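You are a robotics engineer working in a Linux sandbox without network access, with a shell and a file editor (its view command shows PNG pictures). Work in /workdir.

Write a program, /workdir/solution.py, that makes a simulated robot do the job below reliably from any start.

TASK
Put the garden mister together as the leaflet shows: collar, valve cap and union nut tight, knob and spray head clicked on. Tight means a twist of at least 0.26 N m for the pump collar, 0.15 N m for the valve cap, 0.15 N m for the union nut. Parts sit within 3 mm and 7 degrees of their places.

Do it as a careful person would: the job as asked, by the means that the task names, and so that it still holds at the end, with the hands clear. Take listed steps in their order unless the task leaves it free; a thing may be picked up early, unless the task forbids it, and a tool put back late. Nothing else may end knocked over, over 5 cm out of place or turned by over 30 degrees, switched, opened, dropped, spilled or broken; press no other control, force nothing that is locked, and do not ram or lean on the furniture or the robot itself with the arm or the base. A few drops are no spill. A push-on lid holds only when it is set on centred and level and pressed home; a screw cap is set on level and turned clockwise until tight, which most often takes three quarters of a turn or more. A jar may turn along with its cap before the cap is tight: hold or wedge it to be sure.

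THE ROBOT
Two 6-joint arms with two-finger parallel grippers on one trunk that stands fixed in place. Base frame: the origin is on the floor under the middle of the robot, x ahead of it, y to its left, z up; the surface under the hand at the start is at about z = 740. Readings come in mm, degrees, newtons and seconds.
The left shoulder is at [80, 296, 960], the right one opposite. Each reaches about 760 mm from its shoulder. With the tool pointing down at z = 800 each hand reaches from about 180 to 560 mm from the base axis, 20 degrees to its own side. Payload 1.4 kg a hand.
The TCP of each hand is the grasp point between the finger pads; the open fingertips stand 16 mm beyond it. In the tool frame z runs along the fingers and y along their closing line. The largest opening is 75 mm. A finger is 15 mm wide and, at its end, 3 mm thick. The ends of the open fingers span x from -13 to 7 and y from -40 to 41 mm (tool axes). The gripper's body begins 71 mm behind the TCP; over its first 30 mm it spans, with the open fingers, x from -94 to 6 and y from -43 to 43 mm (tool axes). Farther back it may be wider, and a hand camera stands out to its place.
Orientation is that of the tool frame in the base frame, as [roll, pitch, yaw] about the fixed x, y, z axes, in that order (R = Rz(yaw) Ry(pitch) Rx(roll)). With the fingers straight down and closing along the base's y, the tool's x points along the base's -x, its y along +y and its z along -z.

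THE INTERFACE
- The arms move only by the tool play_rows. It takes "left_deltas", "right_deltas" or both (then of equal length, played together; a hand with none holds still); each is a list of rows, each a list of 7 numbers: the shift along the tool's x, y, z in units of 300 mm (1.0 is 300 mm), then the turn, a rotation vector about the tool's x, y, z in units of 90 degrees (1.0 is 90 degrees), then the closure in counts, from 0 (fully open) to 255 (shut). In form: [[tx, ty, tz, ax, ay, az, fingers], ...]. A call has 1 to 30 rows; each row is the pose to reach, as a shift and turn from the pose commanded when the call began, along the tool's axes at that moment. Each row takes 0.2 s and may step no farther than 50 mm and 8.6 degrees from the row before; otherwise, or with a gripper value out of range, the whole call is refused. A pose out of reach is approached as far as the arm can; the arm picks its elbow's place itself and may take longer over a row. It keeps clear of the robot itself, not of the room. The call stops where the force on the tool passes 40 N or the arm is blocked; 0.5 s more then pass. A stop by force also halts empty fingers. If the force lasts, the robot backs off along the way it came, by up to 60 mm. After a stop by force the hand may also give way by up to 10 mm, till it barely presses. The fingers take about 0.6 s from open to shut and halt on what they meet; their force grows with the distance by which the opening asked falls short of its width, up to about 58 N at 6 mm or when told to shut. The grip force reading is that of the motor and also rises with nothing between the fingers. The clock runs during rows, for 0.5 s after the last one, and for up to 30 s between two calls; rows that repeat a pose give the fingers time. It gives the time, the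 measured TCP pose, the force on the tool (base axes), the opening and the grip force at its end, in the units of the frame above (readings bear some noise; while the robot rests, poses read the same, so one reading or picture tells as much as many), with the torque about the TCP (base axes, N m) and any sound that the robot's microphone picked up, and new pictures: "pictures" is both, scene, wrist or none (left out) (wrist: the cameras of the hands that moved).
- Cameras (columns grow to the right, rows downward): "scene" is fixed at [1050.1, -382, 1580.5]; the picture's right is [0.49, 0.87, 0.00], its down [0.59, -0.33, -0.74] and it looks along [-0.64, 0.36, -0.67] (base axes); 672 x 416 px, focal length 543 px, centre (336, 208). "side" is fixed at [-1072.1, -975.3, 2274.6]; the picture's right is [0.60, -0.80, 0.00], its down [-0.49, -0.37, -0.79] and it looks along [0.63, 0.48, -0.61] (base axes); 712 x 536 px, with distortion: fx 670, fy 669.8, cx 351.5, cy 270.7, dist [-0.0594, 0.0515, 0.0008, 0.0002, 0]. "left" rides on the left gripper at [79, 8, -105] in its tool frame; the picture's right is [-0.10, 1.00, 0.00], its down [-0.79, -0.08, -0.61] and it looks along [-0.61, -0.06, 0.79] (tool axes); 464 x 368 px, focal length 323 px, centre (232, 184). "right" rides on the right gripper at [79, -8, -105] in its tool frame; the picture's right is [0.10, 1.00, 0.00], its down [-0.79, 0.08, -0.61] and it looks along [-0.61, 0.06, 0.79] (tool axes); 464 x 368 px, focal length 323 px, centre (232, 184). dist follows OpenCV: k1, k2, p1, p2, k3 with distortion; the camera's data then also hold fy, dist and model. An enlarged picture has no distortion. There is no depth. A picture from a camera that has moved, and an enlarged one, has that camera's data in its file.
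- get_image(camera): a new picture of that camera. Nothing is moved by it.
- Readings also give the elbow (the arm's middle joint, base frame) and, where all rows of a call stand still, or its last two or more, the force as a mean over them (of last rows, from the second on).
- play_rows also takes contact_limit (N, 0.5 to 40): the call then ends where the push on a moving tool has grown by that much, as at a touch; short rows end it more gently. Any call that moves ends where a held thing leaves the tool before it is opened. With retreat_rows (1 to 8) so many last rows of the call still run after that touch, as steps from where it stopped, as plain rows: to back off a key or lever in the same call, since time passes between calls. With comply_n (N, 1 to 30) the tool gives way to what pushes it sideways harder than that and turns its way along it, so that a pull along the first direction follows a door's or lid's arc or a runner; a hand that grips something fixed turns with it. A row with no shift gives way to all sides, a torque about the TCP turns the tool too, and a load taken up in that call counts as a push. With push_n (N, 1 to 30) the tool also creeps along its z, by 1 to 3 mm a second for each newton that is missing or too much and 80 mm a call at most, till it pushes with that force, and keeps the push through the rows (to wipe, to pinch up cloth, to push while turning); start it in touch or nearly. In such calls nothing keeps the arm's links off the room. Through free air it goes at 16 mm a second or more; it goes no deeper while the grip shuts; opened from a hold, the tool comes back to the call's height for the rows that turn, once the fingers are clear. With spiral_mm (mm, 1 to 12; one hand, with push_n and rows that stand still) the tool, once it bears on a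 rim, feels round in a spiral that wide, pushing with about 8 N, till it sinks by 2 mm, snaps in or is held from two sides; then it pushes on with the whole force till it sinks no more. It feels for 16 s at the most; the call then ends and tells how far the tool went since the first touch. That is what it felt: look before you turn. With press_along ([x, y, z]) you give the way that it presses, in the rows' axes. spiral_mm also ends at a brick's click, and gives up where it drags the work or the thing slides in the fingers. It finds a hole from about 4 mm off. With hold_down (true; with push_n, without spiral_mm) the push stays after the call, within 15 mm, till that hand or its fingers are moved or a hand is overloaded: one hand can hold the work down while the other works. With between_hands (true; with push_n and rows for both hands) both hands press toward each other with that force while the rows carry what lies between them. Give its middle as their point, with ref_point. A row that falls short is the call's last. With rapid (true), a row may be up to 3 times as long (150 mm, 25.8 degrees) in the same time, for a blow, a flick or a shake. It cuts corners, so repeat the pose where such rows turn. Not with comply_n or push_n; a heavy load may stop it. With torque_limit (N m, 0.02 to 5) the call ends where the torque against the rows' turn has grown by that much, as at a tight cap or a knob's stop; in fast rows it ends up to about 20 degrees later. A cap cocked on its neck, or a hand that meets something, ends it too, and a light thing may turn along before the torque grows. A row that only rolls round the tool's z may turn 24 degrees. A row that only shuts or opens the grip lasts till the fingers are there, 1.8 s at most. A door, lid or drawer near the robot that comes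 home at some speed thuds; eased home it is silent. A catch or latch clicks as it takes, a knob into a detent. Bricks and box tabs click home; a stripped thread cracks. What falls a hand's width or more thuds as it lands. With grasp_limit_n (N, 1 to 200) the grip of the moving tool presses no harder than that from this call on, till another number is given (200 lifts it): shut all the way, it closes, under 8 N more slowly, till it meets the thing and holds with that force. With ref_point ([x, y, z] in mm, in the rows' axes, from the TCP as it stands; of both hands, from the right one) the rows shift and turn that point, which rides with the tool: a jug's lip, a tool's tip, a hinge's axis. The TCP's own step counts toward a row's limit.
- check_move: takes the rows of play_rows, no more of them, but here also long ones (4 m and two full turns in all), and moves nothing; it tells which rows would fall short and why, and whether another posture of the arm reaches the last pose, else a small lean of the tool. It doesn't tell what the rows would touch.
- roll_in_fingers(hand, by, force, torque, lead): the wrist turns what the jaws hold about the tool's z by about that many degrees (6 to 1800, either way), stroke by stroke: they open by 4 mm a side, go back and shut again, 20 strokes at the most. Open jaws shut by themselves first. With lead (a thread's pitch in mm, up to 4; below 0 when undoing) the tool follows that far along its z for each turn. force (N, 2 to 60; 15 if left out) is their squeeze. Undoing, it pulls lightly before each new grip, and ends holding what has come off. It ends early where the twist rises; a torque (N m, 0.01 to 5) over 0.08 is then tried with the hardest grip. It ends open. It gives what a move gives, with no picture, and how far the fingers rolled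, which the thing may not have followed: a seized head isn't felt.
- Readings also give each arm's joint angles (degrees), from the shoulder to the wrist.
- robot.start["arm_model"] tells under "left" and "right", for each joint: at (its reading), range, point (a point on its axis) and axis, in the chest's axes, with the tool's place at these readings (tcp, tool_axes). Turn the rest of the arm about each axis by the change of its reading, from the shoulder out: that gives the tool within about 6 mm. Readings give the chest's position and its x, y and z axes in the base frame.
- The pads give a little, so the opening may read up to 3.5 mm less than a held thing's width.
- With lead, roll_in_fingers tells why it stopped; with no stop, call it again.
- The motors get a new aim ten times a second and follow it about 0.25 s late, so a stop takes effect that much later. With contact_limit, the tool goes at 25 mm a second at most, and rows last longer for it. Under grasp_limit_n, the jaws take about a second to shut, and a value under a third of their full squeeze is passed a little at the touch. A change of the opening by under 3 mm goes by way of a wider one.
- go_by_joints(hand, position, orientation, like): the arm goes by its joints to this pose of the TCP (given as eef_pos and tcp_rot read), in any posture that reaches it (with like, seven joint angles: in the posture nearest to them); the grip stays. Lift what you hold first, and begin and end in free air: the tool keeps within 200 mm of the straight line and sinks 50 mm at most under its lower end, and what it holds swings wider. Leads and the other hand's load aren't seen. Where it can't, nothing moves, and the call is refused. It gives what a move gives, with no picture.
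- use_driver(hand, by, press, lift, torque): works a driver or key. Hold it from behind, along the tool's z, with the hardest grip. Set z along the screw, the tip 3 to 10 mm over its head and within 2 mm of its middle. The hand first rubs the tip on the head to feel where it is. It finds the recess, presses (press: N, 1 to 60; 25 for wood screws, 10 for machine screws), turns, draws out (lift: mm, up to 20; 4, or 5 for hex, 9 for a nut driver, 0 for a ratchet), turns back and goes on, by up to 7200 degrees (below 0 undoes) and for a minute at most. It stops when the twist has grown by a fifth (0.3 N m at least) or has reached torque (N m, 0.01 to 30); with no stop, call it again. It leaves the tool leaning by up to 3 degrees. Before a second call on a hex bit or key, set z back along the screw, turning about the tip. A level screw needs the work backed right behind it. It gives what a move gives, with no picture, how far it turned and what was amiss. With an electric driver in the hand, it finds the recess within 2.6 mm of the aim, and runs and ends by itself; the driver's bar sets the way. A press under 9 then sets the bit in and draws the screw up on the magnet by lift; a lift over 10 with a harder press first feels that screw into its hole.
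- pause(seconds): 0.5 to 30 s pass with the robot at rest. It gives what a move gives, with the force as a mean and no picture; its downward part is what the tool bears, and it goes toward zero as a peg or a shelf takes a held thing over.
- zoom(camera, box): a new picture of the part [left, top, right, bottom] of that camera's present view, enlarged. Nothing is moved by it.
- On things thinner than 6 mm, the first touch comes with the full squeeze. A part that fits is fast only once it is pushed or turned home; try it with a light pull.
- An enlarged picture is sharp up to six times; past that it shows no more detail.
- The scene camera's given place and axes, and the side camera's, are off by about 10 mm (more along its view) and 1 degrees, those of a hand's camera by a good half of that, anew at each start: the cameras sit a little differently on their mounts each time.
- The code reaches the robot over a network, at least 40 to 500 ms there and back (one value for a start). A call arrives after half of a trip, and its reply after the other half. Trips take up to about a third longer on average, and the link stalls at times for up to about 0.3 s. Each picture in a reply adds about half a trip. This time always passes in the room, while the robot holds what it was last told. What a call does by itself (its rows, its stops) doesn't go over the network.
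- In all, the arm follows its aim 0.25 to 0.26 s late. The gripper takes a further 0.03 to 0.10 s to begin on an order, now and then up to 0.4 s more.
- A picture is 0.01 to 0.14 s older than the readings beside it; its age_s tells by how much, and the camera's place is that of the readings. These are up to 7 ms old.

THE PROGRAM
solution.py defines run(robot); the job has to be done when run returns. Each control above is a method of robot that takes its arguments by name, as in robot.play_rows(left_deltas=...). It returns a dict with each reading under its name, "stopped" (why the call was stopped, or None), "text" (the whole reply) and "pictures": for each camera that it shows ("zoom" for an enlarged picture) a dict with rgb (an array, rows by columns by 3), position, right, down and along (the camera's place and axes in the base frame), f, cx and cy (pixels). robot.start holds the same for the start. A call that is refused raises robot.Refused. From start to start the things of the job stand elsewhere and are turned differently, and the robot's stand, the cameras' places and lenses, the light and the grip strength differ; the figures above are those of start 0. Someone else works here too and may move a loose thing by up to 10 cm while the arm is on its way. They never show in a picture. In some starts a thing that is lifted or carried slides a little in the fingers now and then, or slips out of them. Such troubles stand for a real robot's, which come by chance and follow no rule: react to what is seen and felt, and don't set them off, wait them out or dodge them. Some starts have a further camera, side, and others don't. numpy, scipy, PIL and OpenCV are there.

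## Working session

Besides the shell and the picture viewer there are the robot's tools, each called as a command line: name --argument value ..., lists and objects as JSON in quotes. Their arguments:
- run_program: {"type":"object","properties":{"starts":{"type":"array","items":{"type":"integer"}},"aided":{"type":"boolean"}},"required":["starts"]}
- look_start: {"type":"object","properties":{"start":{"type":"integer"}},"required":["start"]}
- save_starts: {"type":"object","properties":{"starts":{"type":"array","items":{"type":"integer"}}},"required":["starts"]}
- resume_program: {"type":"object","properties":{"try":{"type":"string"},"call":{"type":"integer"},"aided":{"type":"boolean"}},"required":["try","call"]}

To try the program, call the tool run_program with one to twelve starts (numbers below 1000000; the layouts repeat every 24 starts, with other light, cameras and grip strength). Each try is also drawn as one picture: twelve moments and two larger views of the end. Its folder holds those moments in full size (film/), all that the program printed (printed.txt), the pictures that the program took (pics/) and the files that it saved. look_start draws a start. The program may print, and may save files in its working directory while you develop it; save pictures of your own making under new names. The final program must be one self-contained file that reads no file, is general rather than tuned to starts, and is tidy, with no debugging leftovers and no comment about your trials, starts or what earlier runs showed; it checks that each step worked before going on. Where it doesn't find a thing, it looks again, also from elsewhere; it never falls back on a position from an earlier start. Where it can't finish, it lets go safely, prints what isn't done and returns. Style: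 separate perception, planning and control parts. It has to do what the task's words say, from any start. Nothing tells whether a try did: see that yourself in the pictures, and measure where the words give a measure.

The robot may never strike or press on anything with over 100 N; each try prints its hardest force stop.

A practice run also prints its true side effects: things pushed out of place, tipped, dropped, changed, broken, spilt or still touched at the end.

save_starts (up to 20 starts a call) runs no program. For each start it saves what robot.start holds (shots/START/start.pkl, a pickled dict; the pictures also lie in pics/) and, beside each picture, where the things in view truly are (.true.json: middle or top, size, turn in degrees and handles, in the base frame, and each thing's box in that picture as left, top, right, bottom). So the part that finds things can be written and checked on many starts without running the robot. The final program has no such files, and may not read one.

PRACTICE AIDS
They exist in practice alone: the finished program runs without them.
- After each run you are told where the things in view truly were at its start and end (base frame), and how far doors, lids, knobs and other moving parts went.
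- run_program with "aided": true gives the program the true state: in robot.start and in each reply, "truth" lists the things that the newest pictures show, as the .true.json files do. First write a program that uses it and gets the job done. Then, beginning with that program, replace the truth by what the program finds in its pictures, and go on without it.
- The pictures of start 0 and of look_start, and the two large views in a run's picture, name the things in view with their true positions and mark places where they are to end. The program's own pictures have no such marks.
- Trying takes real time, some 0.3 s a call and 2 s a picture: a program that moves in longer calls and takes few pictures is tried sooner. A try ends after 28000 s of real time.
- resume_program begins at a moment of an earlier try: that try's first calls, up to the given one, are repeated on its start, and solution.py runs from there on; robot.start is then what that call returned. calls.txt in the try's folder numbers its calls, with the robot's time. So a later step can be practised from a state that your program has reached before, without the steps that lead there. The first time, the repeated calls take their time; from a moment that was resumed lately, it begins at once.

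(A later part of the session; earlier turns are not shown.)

```bash
cd /workdir; ls runs | tail -8; wc -l src/*.py; cat dev/drops.py
```

```text
033_start10
033_start6
033_start7
034_start0
035_start1
035_start10
035_start3
035_start5
   135 src/a_geometry.py
   289 src/b_parts.py
   144 src/c_arm.py
   256 src/d_vision.py
   173 src/e_detect.py
   330 src/f_scene.py
   158 src/g_room.py
   139 src/h_grasp.py
   233 src/i_carry.py
   190 src/k_control.py
   248 src/l_look.py
   219 src/m_skills.py
   155 src/n_screw.py
   143 src/p_job.py
  2812 total
SCREW = {1, 2}
DROPS = {3: dict(spring='tilt', cap='tilt', pipe='tilt', bush='tilt', head='tilt'),
         5: dict(nut='tilt', collar='tilt', plunger='tilt', knob='tilt')}
```

run_program --starts '[1,2,3,5]' --aided true

```text
start 1: the program ran to its end; ended at 3066 s after 1606 calls; force stops 1, the hardest at 40 N; side effects: none; picture: runs/036_start1/film.png
truly, at the start (base frame, mm): garden mister tank middle [585.0, -3.0, 811.0], turned -78.0 degrees; neck seal middle [373.0, 171.0, 744.0], turned -173.0 degrees; pump barrel middle [426.0, 275.0, 794.0], turned -87.0 degrees; pump plunger middle [396.0, 104.0, 808.0], turned 147.0 degrees; guide bush middle [612.0, 498.0, 752.0], turned -20.0 degrees; valve pin middle [433.0, -66.0, 759.0], turned -114.0 degrees; valve spring middle [445.0, -171.0, 754.0], turned 118.0 degrees; dip tube middle [635.0, -220.0, 802.0], turned -90.0 degrees; riser pipe middle [451.0, 122.0, 777.0], turned -14.0 degrees; pump collar middle [407.0, 435.0, 759.0], turned -46.0 degrees; pump knob middle [490.0, 190.0, 755.0], turned -111.0 degrees; valve cap middle [379.0, 13.0, 751.0], turned 139.0 degrees; union nut middle [528.0, -482.0, 753.0], turned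 -30.0 degrees; spray head middle [803.0, -273.0, 755.0], turned -150.0 degrees; parts tray middle [535.0, -290.0, 757.0], turned -90.0 degrees; parts tray middle [535.0, 340.0, 746.0], turned -90.0 degrees
truly, at the end (base frame, mm): garden mister tank middle [590.0, -9.0, 811.0], turned -138.0 degrees; neck seal middle [570.0, -27.0, 882.0], turned 86.0 degrees; pump barrel middle [570.0, -26.0, 845.0], turned -162.0 degrees; pump plunger middle [569.0, -26.0, 866.0], turned 74.0 degrees; guide bush middle [570.0, -26.0, 899.0], turned -164.0 degrees; valve spring middle [520.0, -73.0, 873.0], turned -2.0 degrees; dip tube middle [621.0, 18.0, 824.0], turned -143.0 degrees; riser pipe middle [621.0, 18.0, 914.0], turned -136.0 degrees; pump collar middle [570.0, -27.0, 886.0], turned 154.0 degrees; pump knob middle [569.0, -26.0, 933.0], turned -150.0 degrees; valve cap middle [520.0, -72.0, 876.0], turned -145.0 degrees; union nut middle [621.0, 18.0, 878.0], turned 114.0 degrees; spray head middle [612.0, 27.0, 952.0], turned -136.0 degrees; parts tray middle [535.0, 340.0, 746.0], turned -90.0 degrees; parts tray middle [534.0, -290.0, 757.0], turned -90.0 degrees
Trouble: the watching arm is in the way.
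Trouble: the watching arm is in the way.
Trouble: the hand slid off the tank.
left []

start 2: the program ran to its end; ended at 3759 s after 2716 calls; force stops 0; side effects: none; picture: runs/036_start2/film.png
truly, at the start (base frame, mm): garden mister tank middle [518.0, -31.0, 811.0], turned -85.0 degrees; neck seal middle [551.0, 233.0, 748.0], turned 152.0 degrees; pump barrel middle [433.0, 473.0, 790.0], turned -135.0 degrees; pump plunger middle [391.0, 303.0, 811.0], turned 125.0 degrees; guide bush middle [336.0, -40.0, 752.0], turned -175.0 degrees; valve pin middle [358.0, -111.0, 759.0], turned -105.0 degrees; valve spring middle [385.0, -36.0, 750.0], turned 85.0 degrees; dip tube middle [585.0, -270.0, 802.0], turned -90.0 degrees; riser pipe middle [472.0, -188.0, 777.0], turned 29.0 degrees; pump collar middle [353.0, 61.0, 755.0], turned 77.0 degrees; pump knob middle [306.0, 327.0, 755.0], turned 17.0 degrees; valve cap middle [679.0, -488.0, 751.0], turned 5.0 degrees; union nut middle [482.0, -420.0, 757.0], turned 58.0 degrees; spray head middle [537.0, -416.0, 759.0], turned -157.0 degrees; parts tray middle [485.0, -340.0, 757.0], turned -90.0 degrees; parts tray middle [485.0, 290.0, 746.0], turned -90.0 degrees
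truly, at the end (base frame, mm): garden mister tank middle [510.0, -50.0, 811.0], turned 169.0 degrees; neck seal middle [484.0, -45.0, 882.0], turned 24.0 degrees; pump barrel middle [484.0, -45.0, 845.0], turned 101.0 degrees; pump plunger middle [484.0, -44.0, 866.0], turned -20.0 degrees; guide bush middle [484.0, -45.0, 899.0], turned 28.0 degrees; valve pin middle [417.0, -32.0, 875.0], turned 112.0 degrees; valve spring middle [417.0, -32.0, 873.0], turned -82.0 degrees; dip tube middle [551.0, -58.0, 824.0], turned 157.0 degrees; riser pipe middle [551.0, -58.0, 914.0], turned -107.0 degrees; pump collar middle [484.0, -45.0, 886.0], turned 112.0 degrees; pump knob middle [306.0, 327.0, 755.0], turned 17.0 degrees; valve cap middle [417.0, -32.0, 876.0], turned 87.0 degrees; union nut middle [551.0, -58.0, 878.0], turned -162.0 degrees; spray head middle [564.0, 326.0, 759.0], turned -108.0 degrees; parts tray middle [485.0, -340.0, 757.0], turned -90.0 degrees; parts tray middle [485.0, 290.0, 746.0], turned -90.0 degrees
Trouble: the hand slid off the tank.
Trouble: the hand slid off the tank.
Trouble: the hand slid off the tank.
Trouble: the hand slid off the tank.
Trouble: the hand slid off the tank.
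Trouble: the hand slid off the tank.
Trouble: the hand slid off the tank.
Trouble: the hand slid off the tank.
Trouble: the tank does not show where it was.
Trouble: the spray head and the tank do not show as expected.
Trouble: the spray head and the tank do not show as expected.
Trouble: the spray head and the tank do not show as expected.
Trouble: the spray head and the tank do not show as expected.
Trouble: the spray head and the tank do not show as expected.
Trouble: the spray head and the tank do not show as expected.
Trouble: the spray head and the tank do not show as expected.
Trouble: the spray head and the tank do not show as expected.
Trouble: the spray head and the tank do not show as expected.
left ['pump collar', 'spray head', 'pump knob']

start 3: the program ran to its end; ended at 1526 s after 1117 calls; force stops 0; side effects: none; picture: runs/036_start3/film.png
truly, at the start (base frame, mm): garden mister tank middle [504.0, 45.0, 811.0], turned 98.0 degrees; neck seal middle [365.0, 228.0, 744.0], turned -113.0 degrees; pump barrel middle [338.0, 521.0, 794.0], turned 172.0 degrees; pump plunger middle [508.0, 470.0, 811.0], turned 96.0 degrees; guide bush middle [324.0, 33.0, 752.0], turned 166.0 degrees; valve pin middle [376.0, 154.0, 759.0], turned -47.0 degrees; valve spring middle [588.0, -222.0, 754.0], turned 118.0 degrees; dip tube middle [596.0, -182.0, 802.0], turned -92.0 degrees; riser pipe middle [480.0, -222.0, 781.0], turned -178.0 degrees; pump collar middle [364.0, 378.0, 759.0], turned 150.0 degrees; pump knob middle [504.0, 239.0, 755.0], turned 85.0 degrees; valve cap middle [293.0, -258.0, 751.0], turned 167.0 degrees; union nut middle [298.0, -59.0, 753.0], turned -103.0 degrees; spray head middle [526.0, -153.0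, 759.0], turned 163.0 degrees; parts tray middle [494.0, -249.0, 757.0], turned -92.0 degrees; parts tray middle [477.0, 439.0, 746.0], turned -85.0 degrees
truly, at the end (base frame, mm): garden mister tank middle [503.0, 49.0, 811.0], turned 103.0 degrees; neck seal middle [497.0, 75.0, 882.0], turned -179.0 degrees; pump barrel middle [497.0, 75.0, 845.0], turned 104.0 degrees; pump plunger middle [497.0, 75.0, 867.0], turned 54.0 degrees; guide bush middle [497.0, 75.0, 899.0], turned -159.0 degrees; valve pin middle [482.0, 141.0, 875.0], turned 25.0 degrees; valve spring middle [508.0, -223.0, 750.0], turned -92.0 degrees; dip tube middle [512.0, 9.0, 824.0], turned -11.0 degrees; riser pipe middle [513.0, 9.0, 914.0], turned -44.0 degrees; pump collar middle [497.0, 75.0, 894.0], turned 73.0 degrees; pump knob middle [497.0, 75.0, 933.0], turned 134.0 degrees; valve cap middle [293.0, -258.0, 751.0], turned 167.0 degrees; union nut middle [513.0, 9.0, 883.0], turned -75.0 degrees; spray head middle [525.0, 12.0, 951.0], turned 104.0 degrees; parts tray middle [477.0, 439.0, 746.0], turned -85.0 degrees; parts tray middle [497.0, -244.0, 757.0], turned -91.0 degrees
Trouble: injected drop.
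Trouble: the valve spring is not where it was.
Trouble: the fingers did not close on the valve spring.
Trouble: the valve spring is not where it was.
Trouble: the valve spring is not where it was.
Trouble: the valve spring is not where it was.
Trouble: the valve spring is not where it was.
Trouble: the valve spring is not where it was.
Trouble: the valve spring is not where it was.
Trouble: injected drop.
Trouble: injected drop.
Trouble: injected drop.
left ['valve spring', 'valve cap']

start 5: the program ran to its end; ended at 1943 s after 1656 calls; force stops 1, the hardest at 88 N; side effects: none; picture: runs/036_start5/film.png
truly, at the start (base frame, mm): garden mister tank middle [552.0, -38.0, 811.0], turned 74.0 degrees; neck seal middle [337.0, 277.0, 748.0], turned -16.0 degrees; pump barrel middle [615.0, 220.0, 794.0], turned -152.0 degrees; pump plunger middle [456.0, 299.0, 811.0], turned 176.0 degrees; guide bush middle [394.0, 22.0, 752.0], turned -152.0 degrees; valve pin middle [643.0, -506.0, 759.0], turned -40.0 degrees; valve spring middle [291.0, -270.0, 750.0], turned -66.0 degrees; dip tube middle [585.0, -270.0, 802.0], turned -90.0 degrees; riser pipe middle [469.0, -223.0, 781.0], turned -166.0 degrees; pump collar middle [515.0, 393.0, 759.0], turned 64.0 degrees; pump knob middle [461.0, 188.0, 759.0], turned -16.0 degrees; valve cap middle [378.0, -52.0, 751.0], turned -44.0 degrees; union nut middle [548.0, -324.0, 757.0], turned 173.0 degrees; spray head middle [406.0, -397.0, 759.0], turned 117.0 degrees; parts tray middle [485.0, -340.0, 757.0], turned -90.0 degrees; parts tray middle [473.0, 297.0, 746.0], turned -90.0 degrees
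truly, at the end (base frame, mm): garden mister tank middle [569.0, -31.0, 811.0], turned 44.0 degrees; neck seal middle [492.0, 78.0, 744.0], turned 26.0 degrees; pump barrel middle [614.0, 220.0, 794.0], turned -152.0 degrees; pump plunger middle [456.0, 299.0, 811.0], turned 175.0 degrees; guide bush middle [394.0, 22.0, 752.0], turned -152.0 degrees; valve pin middle [635.0, 30.0, 876.0], turned -10.0 degrees; valve spring middle [637.0, 37.0, 883.0], turned -66.0 degrees; dip tube middle [538.0, -59.0, 825.0], turned -63.0 degrees; riser pipe middle [538.0, -59.0, 914.0], turned -152.0 degrees; pump collar middle [514.0, 393.0, 759.0], turned 64.0 degrees; pump knob middle [461.0, 188.0, 759.0], turned -16.0 degrees; valve cap middle [396.0, -86.0, 751.0], turned -49.0 degrees; union nut middle [530.0, -327.0, 757.0], turned -180.0 degrees; spray head middle [409.0, -397.0, 759.0], turned 117.0 degrees; parts tray middle [489.0, -340.0, 757.0], turned -90.0 degrees; parts tray middle [473.0, 297.0, 746.0], turned -90.0 degrees
Trouble: the valve cap does not go in.
Trouble: the valve cap does not go in.
Trouble: the valve cap does not go in.
Trouble: the valve cap does not go in.
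Trouble: the valve cap does not go in.
Trouble: the right arm was stopped on its way.
Trouble: the valve cap does not go in.
Trouble: the valve cap does not go in.
Trouble: the right arm was stopped on its way.
Trouble: injected drop.
Trouble: the right arm was stopped on its way.
Trouble: the right arm was stopped on its way.
Trouble: the right arm was stopped on its way.
Trouble: the right arm was stopped on its way.
Trouble: the right arm was stopped on its way.
Trouble: the right arm was stopped on its way.
Trouble: the right arm was stopped on its way.
Trouble: the right arm was stopped on its way.
Trouble: the right arm was stopped on its way.
Trouble: the right arm was stopped on its way.
Trouble: the right arm was stopped on its way.
Trouble: the right arm was stopped on its way.
Trouble: the right arm was stopped on its way.
Trouble: the right arm was stopped on its way.
Trouble: the right arm was stopped on its way.
Trouble: the right arm was stopped on its way.
Trouble: the right arm was stopped on its way.
(f"the {hand} arm was stopped on its way")
<run_path>.Trouble: the right arm was stopped on its way
```

```bash
cd /workdir; for s in 1 2; do echo "#### $s"; grep -E "=====|TROUBLE|SEARCH|PUTDOWN|MOVED|FAILED|!!|SEAT" runs/036_start$s/log.txt | grep -v "changed by as much" | cut -c1-150 | head -70; done
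```

```text
#### 1
[46] ===== valve pin ('right', 40, 0, -1.4, True) at [419.1 -67.3 758.8] tilt 0 true ([433.0, -66.0, 759.0], [740.0, 778.0], -114.0, 0) 1s
[82] SEAT valve pin 0.80/0.4 [-0.1  0.2 -0.2] true 0.0 0 
[82] ===== valve spring ('right', 40, 0, -1.9, True) at [ 431.9 -172.9  753.6] tilt 0 true ([445.0, -171.0, 754.0], [744.0, 764.0], 118.0, 0) 1s
[159] SEAT valve spring 0.36/0.6 [ 0.5 -0.1 -1.9] true 0.4 0 
[159] ===== valve cap ('right', 40, 0, -1.4, True) at [365.2  12.9 750.4] tilt 0 true ([379.0, 13.0, 751.0], [740.0, 761.0], 139.0, 0) 0s
[204] SEAT valve cap 0.73/0.9 [-0.2  1.1  4.3] true 5.1 0 
[348] SEAT valve cap 0.72/0.9 [-0.1  0.6 -0.5] true 0.1 0 
[348] ===== dip tube ('right', 55, 0, -3.3, True) at [ 622.8 -222.5  802. ] tilt 0 true ([635.0, -220.0, 802.0], [744.0, 861.0], -90.0, 0) 1s
[414] SEAT dip tube 0.48/0.7 [-0.1  1.2  0.7] true 0.2 0 
[414] ===== riser pipe ('right', 50, 0, -2.0, True) at [437.7 121.  776.7] tilt 0 true ([451.0, 122.0, 777.0], [740.0, 814.0], -14.0, 0) 1s
[447] SEAT riser pipe 0.77/0.9 [-0.6  0.9 -0.2] true 0.4 0 
[447] ===== union nut ('right', 50, 0, -2.5, True) at [ 517.  -484.6  752.4] tilt 0 true ([528.0, -482.0, 753.0], [740.0, 765.0], -30.0, 0) 1s
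[522] SEAT union nut 0.81/0.9 [-0.7  0.6  4.7] true 5.1 0 
[659] SEAT union nut 0.75/0.9 [ 0.1  0.1 -0.2] true 0.1 0 
[659] ===== neck seal ('right', 40, 0, -2.2, True) at [359.5 171.1 744.6] tilt 0 true ([373.0, 171.0, 744.0], [740.0, 749.0], -173.0, 0) 2s
[710] SEAT neck seal 0.66/0.9 [-0.   1.1 -0.8] true -0.4 0 
[710] ===== pump barrel ('right', 55, 0, -3.0, True) at [413.1 274.6 793.6] tilt 0 true ([426.0, 275.0, 794.0], [744.0, 844.0], -87.0, 0) 1s
[753] SEAT pump barrel 0.62/0.6 [-1.6  1.1 -0.3] true -0.4 0 
[753] ===== pump plunger ('right', 50, 0, -1.8, True) at [381.5 104.7 807.7] tilt 0 true ([396.0, 104.0, 808.0], [740.0, 875.0], 147.0, 0) 0s
[816]   !! None ['right hand out of reach, approached as far as the arm can: row 3 (row 3: the arm would meet the other arm; short by 5.0 mm and 0.0 d
[816] TROUBLE the watching arm is in the way ([590.0, -30.0, 949.0], [881.0, 1017.0], 125.0, 1)
[864]   !! None ['right hand out of reach, approached as far as the arm can: row 4 (row 4: the arm would meet the other arm; short by 5.0 mm and 0.0 d
[864] TROUBLE the watching arm is in the way ([590.0, -30.0, 944.0], [876.0, 1011.0], 125.0, 0)
[995] SEARCH ['tank'] missing ['tank'] 124 calls 337s true ([587.0, -6.0, 811.0], [740.0, 882.0], -81.0, 0)
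[1032] SEAT pump plunger 0.72/0.3 [-0.8 -0.3 -1.7] true -0.5 0 
[1032] ===== guide bush ('left', 50, 0, -2.8, True) at [600.6 498.4 751.5] tilt 0 true ([612.0, 498.0, 752.0], [740.0, 764.0], -20.0, 0) 2s
[1081] SEAT guide bush 0.65/0.6 [ 1.   0.8 -0.6] true -0.6 0 
[1081] ===== pump collar ('left', 0, 0, -0.3, False) at [394.6 435.5 758.8] tilt 0 true ([407.0, 435.0, 759.0], [744.0, 774.0], -46.0, 0) 3s
[1092] PUTDOWN left [420.   0. 740.] tilt 0
[1105] ===== pump collar ('right', 45, 0, -1.5, True) at [422.   -1.4 754.8] tilt 0 true ([436.0, 0.0, 755.0], [740.0, 770.0], 64.0, 0) 0s
[1140] SEAT pump collar 0.73/0.7 [-0.3  1.5  7.4] true 7.7 0 
[1342] MOVED garden mister tank [585.0, -8.0, 811.0] -> [593.0, -12.0, 811.0] tilt 0
[1342] MOVED neck seal [578.0, -33.0, 882.0] -> [584.0, -36.0, 882.0] tilt 0
[1342] MOVED pump barrel [578.0, -33.0, 845.0] -> [583.0, -36.0, 845.0] tilt 0
[1342] MOVED pump plunger [577.0, -33.0, 866.0] -> [583.0, -36.0, 866.0] tilt 0
[1342] MOVED guide bush [578.0, -33.0, 899.0] -> [583.0, -36.0, 899.0] tilt 0
[1342] MOVED dip tube [596.0, 32.0, 824.0] -> [606.0, 27.0, 824.0] tilt 0
[1342] MOVED riser pipe [596.0, 32.0, 914.0] -> [607.0, 27.0, 914.0] tilt 0
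[1342] MOVED pump collar [578.0, -33.0, 886.0] -> [584.0, -36.0, 886.0] tilt 0
[1342] MOVED union nut [595.0, 32.0, 878.0] -> [606.0, 28.0, 878.0] tilt 0
[1342] TROUBLE the hand slid off the tank ([584.0, -36.0, 886.0], [871.0, 901.0], -176.0, 0)
[1352] SEAT pump collar None None true -0.3 0 
[1355] SEAT pump collar 0.79/0.5 [-0.4 -0.4  0.4] true -0.3 0 
[1376] MOVED neck seal [583.0, -37.0, 882.0] -> [577.0, -34.0, 882.0] tilt 0
[1376] MOVED pump barrel [583.0, -37.0, 845.0] -> [576.0, -34.0, 845.0] tilt 0
[1376] MOVED pump plunger [583.0, -36.0, 866.0] -> [576.0, -33.0, 866.0] tilt 0
[1376] MOVED guide bush [583.0, -36.0, 899.0] -> [576.0, -34.0, 899.0] tilt 0
[1376] MOVED valve pin [561.0, -101.0, 875.0] -> [547.0, -95.0, 875.0] tilt 0
[1376] MOVED valve spring [562.0, -101.0, 873.0] -> [547.0, -96.0, 873.0] tilt 0
[1376] MOVED pump collar [584.0, -37.0, 886.0] -> [577.0, -34.0, 886.0] tilt 0
[1376] MOVED valve cap [561.0, -101.0, 876.0] -> [546.0, -95.0, 876.0] tilt 0
[1395] SEAT pump collar 0.35/1.0 None true -0.3 0 
[1400] SEAT pump collar 0.45/0.3 None true -0.3 0 
[1406] SEAT pump collar 0.66/0.3 [ 1.1 -0.1  1.1] true -0.3 0 
[1406] ===== spray head ('right', 59, 59, -1.8, 'RAKE') at [ 793.4 -286.1  754.7] tilt 0 true ([803.0, -273.0, 755.0], [740.0, 770.0], -150.0, 0) 2s
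[1416]   !! stopped in row 3 (right hand): the force on the tool passed its limit at 40 N (the readings are from after the stop); the commanded pose i
[1424] SEARCH ['spray head'] missing [] 3 calls 3s true ([810.0, -272.0, 755.0], [740.0, 770.0], -150.0, 0)
[1424] ===== spray head ('right', 68, 68, -2.7, 'RAKE') at [ 805.  -284.8  754.9] tilt 0 true ([810.0, -272.0, 755.0], [740.0, 770.0], -150.0, 0) 2s
[1450] SEARCH ['spray head'] missing [] 11 calls 12s true ([809.0, -272.0, 755.0], [740.0, 770.0], -150.0, 0)
[1450] ===== spray head ('right', 68, 68, -2.6, 'RAKE') at [ 804.  -285.3  754.9] tilt 0 true ([809.0, -272.0, 755.0], [740.0, 770.0], -150.0, 0) 2s
[1472] SEARCH ['spray head'] missing [] 7 calls 6s true ([807.0, -271.0, 755.0], [740.0, 770.0], -150.0, 0)
[1472] ===== spray head ('right', 68, 68, -2.5, 'RAKE') at [ 803.  -285.1  754.9] tilt 0 true ([807.0, -271.0, 755.0], [740.0, 770.0], -150.0, 0) 2s
[1484] MOVED spray head [807.0, -271.0, 755.0] -> [742.0, -271.0, 755.0] tilt 0
[1490] SEARCH ['spray head'] missing [] 3 calls 3s true ([742.0, -271.0, 755.0], [740.0, 770.0], -150.0, 0)
[1490] ===== spray head ('right', 50, 0, -3.9, False) at [ 737.8 -284.9  754.9] tilt 0 true ([742.0, -271.0, 755.0], [740.0, 770.0], -150.0, 0) 2s
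[1503] PUTDOWN right [540. 120. 740.] tilt 0
[1515] ===== spray head ('left', 50, 0, -2.3, True) at [541.8 123.3 755.1] tilt 0 true ([543.0, 126.0, 755.0], [740.0, 770.0], -109.0, 0) 1s
[1566]   !! None ['heard: snap', 'stops so far: 1, the hardest at 40 N']
[1571] ===== pump knob ('right', 45, 0, -1.6, True) at [477.5 190.7 754.8] tilt 0 true ([490.0, 190.0, 755.0], [740.0, 770.0], -111.0, 0) 0s
[1599]   !! None ['heard: snap', 'stops so far: 1, the hardest at 40 N']
#### 2
[46] ===== valve pin ('right', 25, 0, -0.9, True) at [ 367.2 -113.4  759. ] tilt 0 true ([358.0, -111.0, 759.0], [740.0, 778.0], -105.0, 0) 1s
[74] SEAT valve pin 0.81/0.4 [ 0.3  0.1 -0.1] true 0.0 0 
[74] ===== valve spring ('right', 30, 0, -1.5, True) at [393.1 -41.4 749.5] tilt 0 true ([385.0, -36.0, 750.0], [740.0, 760.0], 85.0, 0) 1s
[139] SEAT valve spring 0.39/0.6 [ 0.5  0.2 -0.4] true 0.4 0 
[139] ===== valve cap ('right', 40, 0, -1.6, True) at [ 683.1 -493.6  750.3] tilt 0 true ([679.0, -488.0, 751.0], [740.0, 761.0], 5.0, 0) 1s
[174] SEAT valve cap 0.77/1.0 [-0.1  0.5  4.7] true 5.1 0 
[296] SEAT valve cap 0.65/0.9 [ 0.1  1.1 -0.9] true 0.1 0 
[296] ===== dip tube ('right', 50, 0, -2.9, True) at [ 592.6 -274.1  802. ] tilt 0 true ([585.0, -270.0, 802.0], [744.0, 861.0], -90.0, 0) 2s
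[370] SEAT dip tube 0.49/0.5 [-0.6 -0.  -1. ] true 0.2 0 
[370] ===== riser pipe ('right', 35, 0, -1.4, True) at [ 479.5 -191.2  776.7] tilt 0 true ([472.0, -188.0, 777.0], [740.0, 814.0], 29.0, 0) 1s
[418] SEAT riser pipe 0.59/1.0 [-0.7  0.5  0.8] true 0.4 0 
[418] ===== union nut ('right', 40, 0, -1.4, True) at [ 489.6 -423.6  756.4] tilt 0 true ([482.0, -420.0, 757.0], [744.0, 769.0], 58.0, 0) 0s
[479] SEAT union nut 0.75/0.8 [-1.4  1.   4.2] true 5.1 0 
[610] SEAT union nut 0.75/0.9 [-0.1 -0.   0.1] true 0.1 0 
[610] ===== neck seal ('left', 40, 0, -2.3, True) at [559.3 231.6 748.3] tilt 0 true ([551.0, 233.0, 748.0], [744.0, 753.0], 152.0, 0) 4s
[654] SEAT neck seal 0.65/0.9 [ 0.8  1.2 -0.8] true -0.4 0 
[654] ===== pump barrel ('left', 55, 0, -3.1, True) at [440.7 473.8 789.5] tilt 0 true ([433.0, 473.0, 790.0], [740.0, 840.0], -135.0, 0) 2s
[717] SEAT pump barrel 0.70/0.6 [ 0.5  1.1 -0.1] true -0.4 0 
[717] ===== pump plunger ('right', 60, 0, -2.0, True) at [397.7 303.4 811.5] tilt 0 true ([391.0, 303.0, 811.0], [744.0, 879.0], 125.0, 0) 1s
[762] SEAT pump plunger 0.60/0.3 [-0.3 -0.1 -1.3] true -0.5 0 
[762] ===== guide bush ('right', 35, 0, -1.7, True) at [343.4 -41.1 751.7] tilt 0 true ([336.0, -40.0, 752.0], [740.0, 764.0], -175.0, 0) 1s
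[814] SEAT guide bush 0.64/0.7 [-0.2  1.1 -1.1] true -0.6 0 
[814] ===== pump collar ('right', 35, 0, -1.2, True) at [359.8  59.4 754.7] tilt 0 true ([353.0, 61.0, 755.0], [740.0, 770.0], 77.0, 0) 1s
[866] SEAT pump collar 0.62/0.7 [-1.1  1.1  7. ] true 7.7 0 
[882] TROUBLE the hand slid off the tank ([521.0, -58.0, 894.0], [879.0, 910.0], 67.0, 0)
[891] SEAT pump collar None None true 7.7 0 
[893] SEAT pump collar 0.77/0.5 [-0.6 -0.5  8.4] true 7.7 0 
[932] MOVED valve cap [527.0, -126.0, 876.0] -> [522.0, -128.0, 876.0] tilt 0
[1070] TROUBLE the hand slid off the tank ([513.0, -63.0, 886.0], [871.0, 901.0], -146.0, 0)
[1079] SEAT pump collar None None true -0.3 0 
[1082] SEAT pump collar 0.77/0.4 [-1.1 -0.8  1.4] true -0.3 0 
[1100] MOVED neck seal [513.0, -63.0, 882.0] -> [506.0, -63.0, 882.0] tilt 0
[1100] MOVED pump barrel [513.0, -63.0, 845.0] -> [506.0, -63.0, 845.0] tilt 0
[1100] MOVED pump plunger [512.0, -63.0, 866.0] -> [506.0, -63.0, 866.0] tilt 0
[1100] MOVED guide bush [513.0, -63.0, 899.0] -> [506.0, -63.0, 899.0] tilt 0
[1100] MOVED valve pin [510.0, -131.0, 875.0] -> [495.0, -130.0, 875.0] tilt 0
[1100] MOVED valve spring [510.0, -131.0, 873.0] -> [495.0, -130.0, 873.0] tilt 0
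[1100] MOVED pump collar [513.0, -63.0, 886.0] -> [507.0, -63.0, 886.0] tilt 0
[1100] MOVED valve cap [510.0, -131.0, 876.0] -> [495.0, -130.0, 876.0] tilt 0
[1101] TROUBLE the hand slid off the tank ([506.0, -63.0, 886.0], [871.0, 901.0], -154.0, 0)
[1110] SEAT pump collar None None true -0.3 0 
[1114] SEAT pump collar 0.79/0.4 [-0.5 -0.4  0.8] true -0.3 0 
[1135] MOVED neck seal [506.0, -63.0, 882.0] -> [499.0, -62.0, 882.0] tilt 0
[1135] MOVED pump barrel [505.0, -63.0, 845.0] -> [499.0, -62.0, 845.0] tilt 0
[1135] MOVED pump plunger [505.0, -63.0, 866.0] -> [499.0, -62.0, 866.0] tilt 0
[1135] MOVED guide bush [505.0, -63.0, 899.0] -> [499.0, -62.0, 899.0] tilt 0
[1135] MOVED valve pin [493.0, -130.0, 875.0] -> [478.0, -127.0, 875.0] tilt 0
[1135] MOVED valve spring [493.0, -130.0, 873.0] -> [478.0, -127.0, 873.0] tilt 0
[1135] MOVED pump collar [506.0, -63.0, 886.0] -> [499.0, -62.0, 886.0] tilt 0
[1135] MOVED valve cap [493.0, -130.0, 876.0] -> [478.0, -127.0, 876.0] tilt 0
[1137] MOVED garden mister tank [507.0, -38.0, 811.0] -> [522.0, -39.0, 812.0] tilt 1
[1137] MOVED neck seal [498.0, -62.0, 882.0] -> [510.0, -62.0, 883.0] tilt 1
[1137] MOVED pump barrel [498.0, -62.0, 845.0] -> [510.0, -62.0, 845.0] tilt 1
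[1137] MOVED pump plunger [497.0, -61.0, 866.0] -> [510.0, -61.0, 867.0] tilt 1
[1137] MOVED guide bush [498.0, -62.0, 899.0] -> [510.0, -62.0, 899.0] tilt 1
[1137] MOVED valve pin [475.0, -126.0, 875.0] -> [481.0, -124.0, 875.0] tilt 1
[1137] MOVED valve spring [475.0, -126.0, 873.0] -> [481.0, -124.0, 873.0] tilt 1
[1137] MOVED dip tube [522.0, 2.0, 824.0] -> [540.0, -1.0, 825.0] tilt 1
[1137] MOVED riser pipe [522.0, 2.0, 914.0] -> [540.0, 0.0, 914.0] tilt 1
[1137] MOVED pump collar [498.0, -62.0, 886.0] -> [510.0, -62.0, 887.0] tilt 1
[1137] MOVED valve cap [475.0, -126.0, 876.0] -> [481.0, -124.0, 877.0] tilt 1
[1137] MOVED union nut [521.0, 2.0, 878.0] -> [539.0, -1.0, 879.0] tilt 1
[1137] TROUBLE the hand slid off the tank ([510.0, -62.0, 887.0], [872.0, 902.0], -170.0, 1)
[1148] SEAT pump collar None None true -0.3 0 
[1151] SEAT pump collar 0.78/0.5 [-0.2  0.1  0.3] true -0.3 0 
[1168] MOVED neck seal [511.0, -64.0, 882.0] -> [503.0, -61.0, 882.0] tilt 0
[1168] MOVED pump barrel [510.0, -64.0, 845.0] -> [503.0, -61.0, 845.0] tilt 0
[1168] MOVED pump plunger [510.0, -64.0, 866.0] -> [503.0, -60.0, 866.0] tilt 0
[1168] MOVED guide bush [510.0, -64.0, 899.0] -> [503.0, -61.0, 899.0] tilt 0
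[1168] MOVED valve pin [482.0, -126.0, 875.0] -> [467.0, -118.0, 875.0] tilt 0
```

```bash
cd /workdir; cat src/n_screw.py src/p_job.py
```

```text
# ======================================================================================
# Control: screwing
# ======================================================================================

SCREWING_SQUEEZE = 45.0
THREAD_DOUBT = 95 * DEG  # a part may begin to resist that long before it should be tight


class Thread:
    """How far a part has been screwed down, and the twists it took beyond what the joints' friction reads as."""

    def __init__(self, step, above_seat):
        self.step, self.to_go = step, above_seat / step.pitch
        self.idle, self.twists, self.wary = [0.05], [0.0], 0

    def note(self, angle, reading, stopped):
        self.to_go -= angle
        self.twists.append(reading - np.percentile(self.idle, 70))
        self.wary = 4 if stopped else self.wary - 1
        if self.to_go > THREAD_DOUBT and self.twists[-1] < 0.15:
            self.idle.append(reading)

    @property
    def resistance(self):
        return self.twists[-1] if self.twists[-1] > 0.08 else 0.0

    @property
    def tight(self):
        """With half as much again as is needed, or with a little more for a long while."""
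        needed, twists = self.step.twist, self.twists
        return (twists[-1] > 1.5 * needed + 0.04 and (twists[-2] > 0.08 or twists[-1] > 1.5 * needed + 0.2)
                or min(twists[-10:]) > needed + 0.04)

    @property
    def next_turn(self):
        if self.resistance:
            return 2.5 * DEG
        return 10 * DEG if self.wary > 0 else np.clip(self.to_go - THREAD_DOUBT, 10 * DEG, 65 * DEG)


class Screwer(Skill):
    """One hand pins the tank to the table; the other turns a part down its thread, stroke by stroke."""

    def locate_tank(self, hand):
        tank = self.observer.follow_tank(hand)
        if tank is None:
            raise Trouble("the tank does not show where it was")
        return tank

    def pin(self, pinning):
        link, scene, hand = self.link, self.scene, pinning.hand
        link.set_opening(hand, 0)
        self.mover.travel(hand, scene.arms[hand].joints(shifted(pinning.tool(scene.tank), 50 * UP)))
        tool = pinning.tool(self.locate_tank(hand))
        link.reach(hand, shifted(tool, 6 * UP), step=10)
        free = link.force(hand)[2]
        for depth in range(1, 12, 2):
            if not link.slide(hand, shifted(tool, -depth * UP), step=2) or link.force(hand)[2] > free + 2.5:
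                break
        link.relax(hand)
        self.keep_pinned(hand)

    def keep_pinned(self, hand):
        """Presses anew if a stop has ended the push."""
        link = self.link
        drift = link.tool(hand)[:3, 3] - link.aim(hand)[:3, 3]
        if drift[2] < -7 or np.linalg.norm(drift) > 30:
            raise Trouble("the hand slid off the tank")
        if link.force(hand)[2] < 0.5 * PINNING_FORCE:
            link.relax(hand)
            if not link.press(hand, PINNING_FORCE):
                raise Trouble("the hand finds no hold on the tank")

    def turn(self, thread, stroke):
        """Turns the gripped part clockwise through a stroke. Returns how far it turned.

        Once the part resists, the two hands push sideways against each other to keep the tank from turning along.
        """
        link, hand, helper, start = self.link, stroke.hand, stroke.pinning.hand, self.link.tool(stroke.hand)
        centre = apply(start, PINCH)
        lever = (apply(link.tool(helper), PINCH) - centre) * [1, 1, 0]
        across, done, extra, brace = unit(np.cross(UP, lever)), 0.0, 0.0, np.zeros(3)
        while (left := stroke.first_yaw - stroke.last_yaw - done) > 2 * DEG and not thread.tight:
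            angle = min(thread.next_turn, left)
            swerve = (apply(link.tool(helper), PINCH) - apply(link.tool(hand), PINCH)) @ across
            extra = np.clip(extra - 0.08 * swerve, -1, 3) if thread.resistance else 0.0
            more = (900 * thread.resistance / np.linalg.norm(lever) + extra) * across - brace
            pushes = {hand: link.pushes[hand] if thread.resistance else link.push_for(hand, SCREWING_FORCE), helper: link.pushes[helper]}
            whole = link.circle(hand, centre, -angle, thread.step.pitch * angle, {hand: pushes[hand] - more, helper: pushes[helper] + more},
                                torque_limit=0.25 if angle > 11 * DEG else 2.0)
            before, done = done, -wrap(bearing(link.tool(hand)[:3, 1]) - bearing(start[:3, 1]))
            thread.note(done - before, link.twist(hand, centre), bool(link.reply["stopped"]))
            brace = (brace + more) * whole
            if not whole and not link.reply["stopped"]:
                break
            self.keep_pinned(helper)
        if brace.any():
            link.play({hand: np.linspace(link.aims[hand], link.joints(hand), 4), helper: np.tile(link.aims[helper], (4, 1))},
                      {hand: np.zeros(3), helper: link.pushes[helper] - brace})
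        return done

    def run_down(self, step, stroke):
        """Grips, turns and lets go till the part is tight."""
        link, scene, kind, hand = self.link, self.scene, step.kind, stroke.hand
        thread, opening = Thread(step, scene.fitted[kind][2, 3] - step.seat), min(step.width + 12, FULL_OPENING)

        def tool_at(tank):
            return grasp_poses(apply(tank, scene.fitted[kind][:3, 3]), step.low, stroke.first_yaw, stroke.tilt)

        link.set_opening(hand, opening)
        self.mover.travel(hand, scene.arms[hand].joints(backed(tool_at(scene.tank))))
        try:
            while not thread.tight:
                if thread.to_go < -2 * np.pi:
                    raise Trouble(f"the {kind.name} does not get tight")
                link.reach(hand, tool_at(self.locate_tank(hand)), step=12)
                link.grip(hand, 0, grasp_limit_n=SCREWING_SQUEEZE)
                if not self.mover.grips(hand, step.width):
                    raise Trouble(f"the fingers did not close on the {kind.name}")
                self.keep_pinned(other(hand))
                angle = self.turn(thread, stroke)
                scene.fitted[kind] = step.place(0 if thread.tight else max(thread.to_go * step.pitch, 0))
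                if angle < 5 * DEG and not thread.resistance:
                    raise Trouble(f"the arm does not get round the {kind.name}")
                if not thread.tight:
                    self.mover.let_go(hand, opening)
                    link.circle(hand, apply(link.aim(hand), PINCH), angle)
        finally:
            self.mover.let_go(hand, opening)
            self.mover.withdraw(hand)

    def screw(self, step):
        """Returns the hand that did the turning, which still faces the part."""
        stroke = plan_stroke(self.scene, step)
        if not stroke:
            raise Trouble(f"no hand can turn the {step.kind.name}")
        self.mover.park(stroke.hand)
        try:
            self.pin(stroke.pinning)
            self.run_down(step, stroke)
        finally:
            self.unpin(stroke)
        return stroke.hand

    def unpin(self, stroke):
        link, helper = self.link, stroke.pinning.hand
        link.let_up(helper)
        if link.tool(helper)[2, 3] < TABLE_Z + TANK_TOP + 40:
            room, solids = self.mover.room(helper), solids_of(helper, 0)
            way = self.scene.arms[helper].joints(shifted(link.aim(helper), np.outer([15, 30, 50], UP)))
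            if room.clearance(solids, way).min() < 4:
                self.mover.park(stroke.hand)
            self.mover.lift(helper, 50)


# ======================================================================================
# The job
# ======================================================================================

ATTEMPTS = 9


def sits_well(step, seat, above_seat):
    """Whether a pose on the mister is the right one. It cannot be too low, so that is put down to the picture."""
    off = twist_between(step.place(above_seat), seat)
    return off[2] < 2.5 and np.hypot(*off[:2]) < 3.5 and np.linalg.norm(off[3:]) < 6 * DEG


class Job:
    """Works through the leaflet. What comes next follows from where the part is: lost, loose, held or on the mister."""

    def __init__(self, robot):
        self.scene = Scene()
        self.link = Link(robot, self.scene)
        self.mover = Mover(self.link, self.scene)
        self.observer = Observer(self.link, self.scene, self.mover)
        self.fitter, self.screwer = Fitter(self.observer), Screwer(self.observer)
        self.done = []
        self.hand = HANDS[0]  # the one that was last at work
        self.takings = 0      # how often the present part has been taken

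    def find(self, step):
        """Looks for a lost part. One that was lost over its port may have dropped into its place."""
        scene, port = self.scene, apply(self.scene.tank, [step.port, 0, 0])
        over_port = scene.lost_at is not None and np.linalg.norm((scene.lost_at - port)[:2]) < 25
        if over_port and next(self.observer.seats(self.hand, step, step.set_on), None) is not None:
            scene.fitted[step.kind] = step.place(step.set_on)
        elif self.observer.search([step.kind], scene.lost_at, fallen=True):
            raise Trouble(f"the {step.kind.name} is nowhere to be seen")

    def take(self, step):
        plan = plan_taking(self.scene, step, choosy=not self.takings)
        if not plan or self.takings > 8:
            raise Trouble(f"there is no way to bring the {step.kind.name} to the mister")
        self.hand = plan.hand
        if isinstance(plan, Raking):
            self.fitter.rake(step.kind, plan)
        else:
            self.fitter.pick(step, plan)
        self.takings += 1

    def deliver(self, step):
        planner, load = CarryPlanner(self.scene, step), self.observer.check_load(self.hand)
        goal = planner.placing(self.hand, load) if load.final else None
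        if goal is None:
            self.put_down(planner)
        elif self.fitter.fit(step, self.hand, goal[:3, :3]):
            self.done.append(step)

    def put_down(self, planner):
        goal = planner.putting_down(self.hand, self.mover.loads[self.hand])
        if goal is None:
            raise Trouble(f"there is no place to put the {planner.kind.name} down")
        self.fitter.put_down(self.hand, goal)

    def check_seat(self, step):
        """Looks at a part on the mister. If it has come off, or sits badly and can be taken again, it counts as loose."""
        scene, kind, seat = self.scene, step.kind, None
        above_seat = scene.fitted[kind][2, 3] - step.seat
        for seat in self.observer.seats(self.hand, step, above_seat):
            if sits_well(step, seat, above_seat):
                return
        if step.twist and above_seat < step.rest - 0.5:
            if seat is not None and seat[2, 3] > step.seat + above_seat + 2.5:
                scene.fitted[kind] = step.place(min(seat[2, 3] - step.seat, step.rest - 1))
                raise Trouble(f"the {kind.name} has not gone down its thread")
        elif self.takings < 3 and (seat is not None or not self.observer.search([kind], scene.tank[:3, 3], fallen=True)):
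            del scene.fitted[kind]
            scene.lost_at = apply(scene.tank, [step.port, 0, 0])
            if seat is not None:
                scene.place(kind, scene.tank @ seat)
            raise Trouble(f"the {kind.name} does not sit in its place")

    def finish(self, step):
        self.check_seat(step)
        if step.twist:
            self.hand = self.screwer.screw(step)
            self.check_seat(step)
        self.done.append(step)

    def advance(self, step):
        if self.mover.loads[self.hand]:
            self.deliver(step)
        elif step.kind in self.scene.fitted:
            self.finish(step)
        elif step.kind in self.scene.loose:
            self.take(step)
        else:
            self.find(step)

    def recover(self):
        """Notices a part that has left the fingers, and looks for the tank if that may be to blame."""
        hand, load = self.hand, self.mover.loads[self.hand]
        if load:
            self.link.stay(hand, 4)
            if not self.mover.grips(hand, load.width):
                self.scene.lose(load.kind, np.append(apply(self.link.tool(hand) @ load.grip, load.kind.centre)[:2], TABLE_Z))
                self.mover.let_go(hand, load.width + 9)
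        if load or self.scene.fitted.keys() - {step.kind for step in self.done}:
            self.observer.find_tank()

    def complete(self, step):
        self.takings, self.scene.lost_at = 0, None
        for attempt in range(ATTEMPTS):
            try:
                if attempt:
                    self.recover()
                while step not in self.done:
                    self.advance(step)
                return
            except Trouble as trouble:
                print(f"Trouble: {trouble}.")
        raise Trouble(f"the {step.kind.name} could not be fitted")

    def stand_down(self, step):
        """Puts down what is still held and takes both arms away."""
        if self.mover.loads[self.hand]:
            self.put_down(CarryPlanner(self.scene, step))
        for hand in (self.hand, other(self.hand)):
            self.mover.park(hand)


def run(robot):
    job, step = Job(robot), STEPS[0]
    try:
        job.observer.survey()
        for step in STEPS:
            job.complete(step)
    except (Trouble, robot.Refused) as trouble:
        print(f"Giving up: {trouble}.")
    try:
        job.stand_down(step)
    except (Trouble, robot.Refused) as trouble:
        print(f"The arms could not be cleared away: {trouble}.")
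    left = [step.kind.name for step in STEPS if step not in job.done]
    print(f"Not done: {', '.join(left)}." if left else "The mister is put together.")
```

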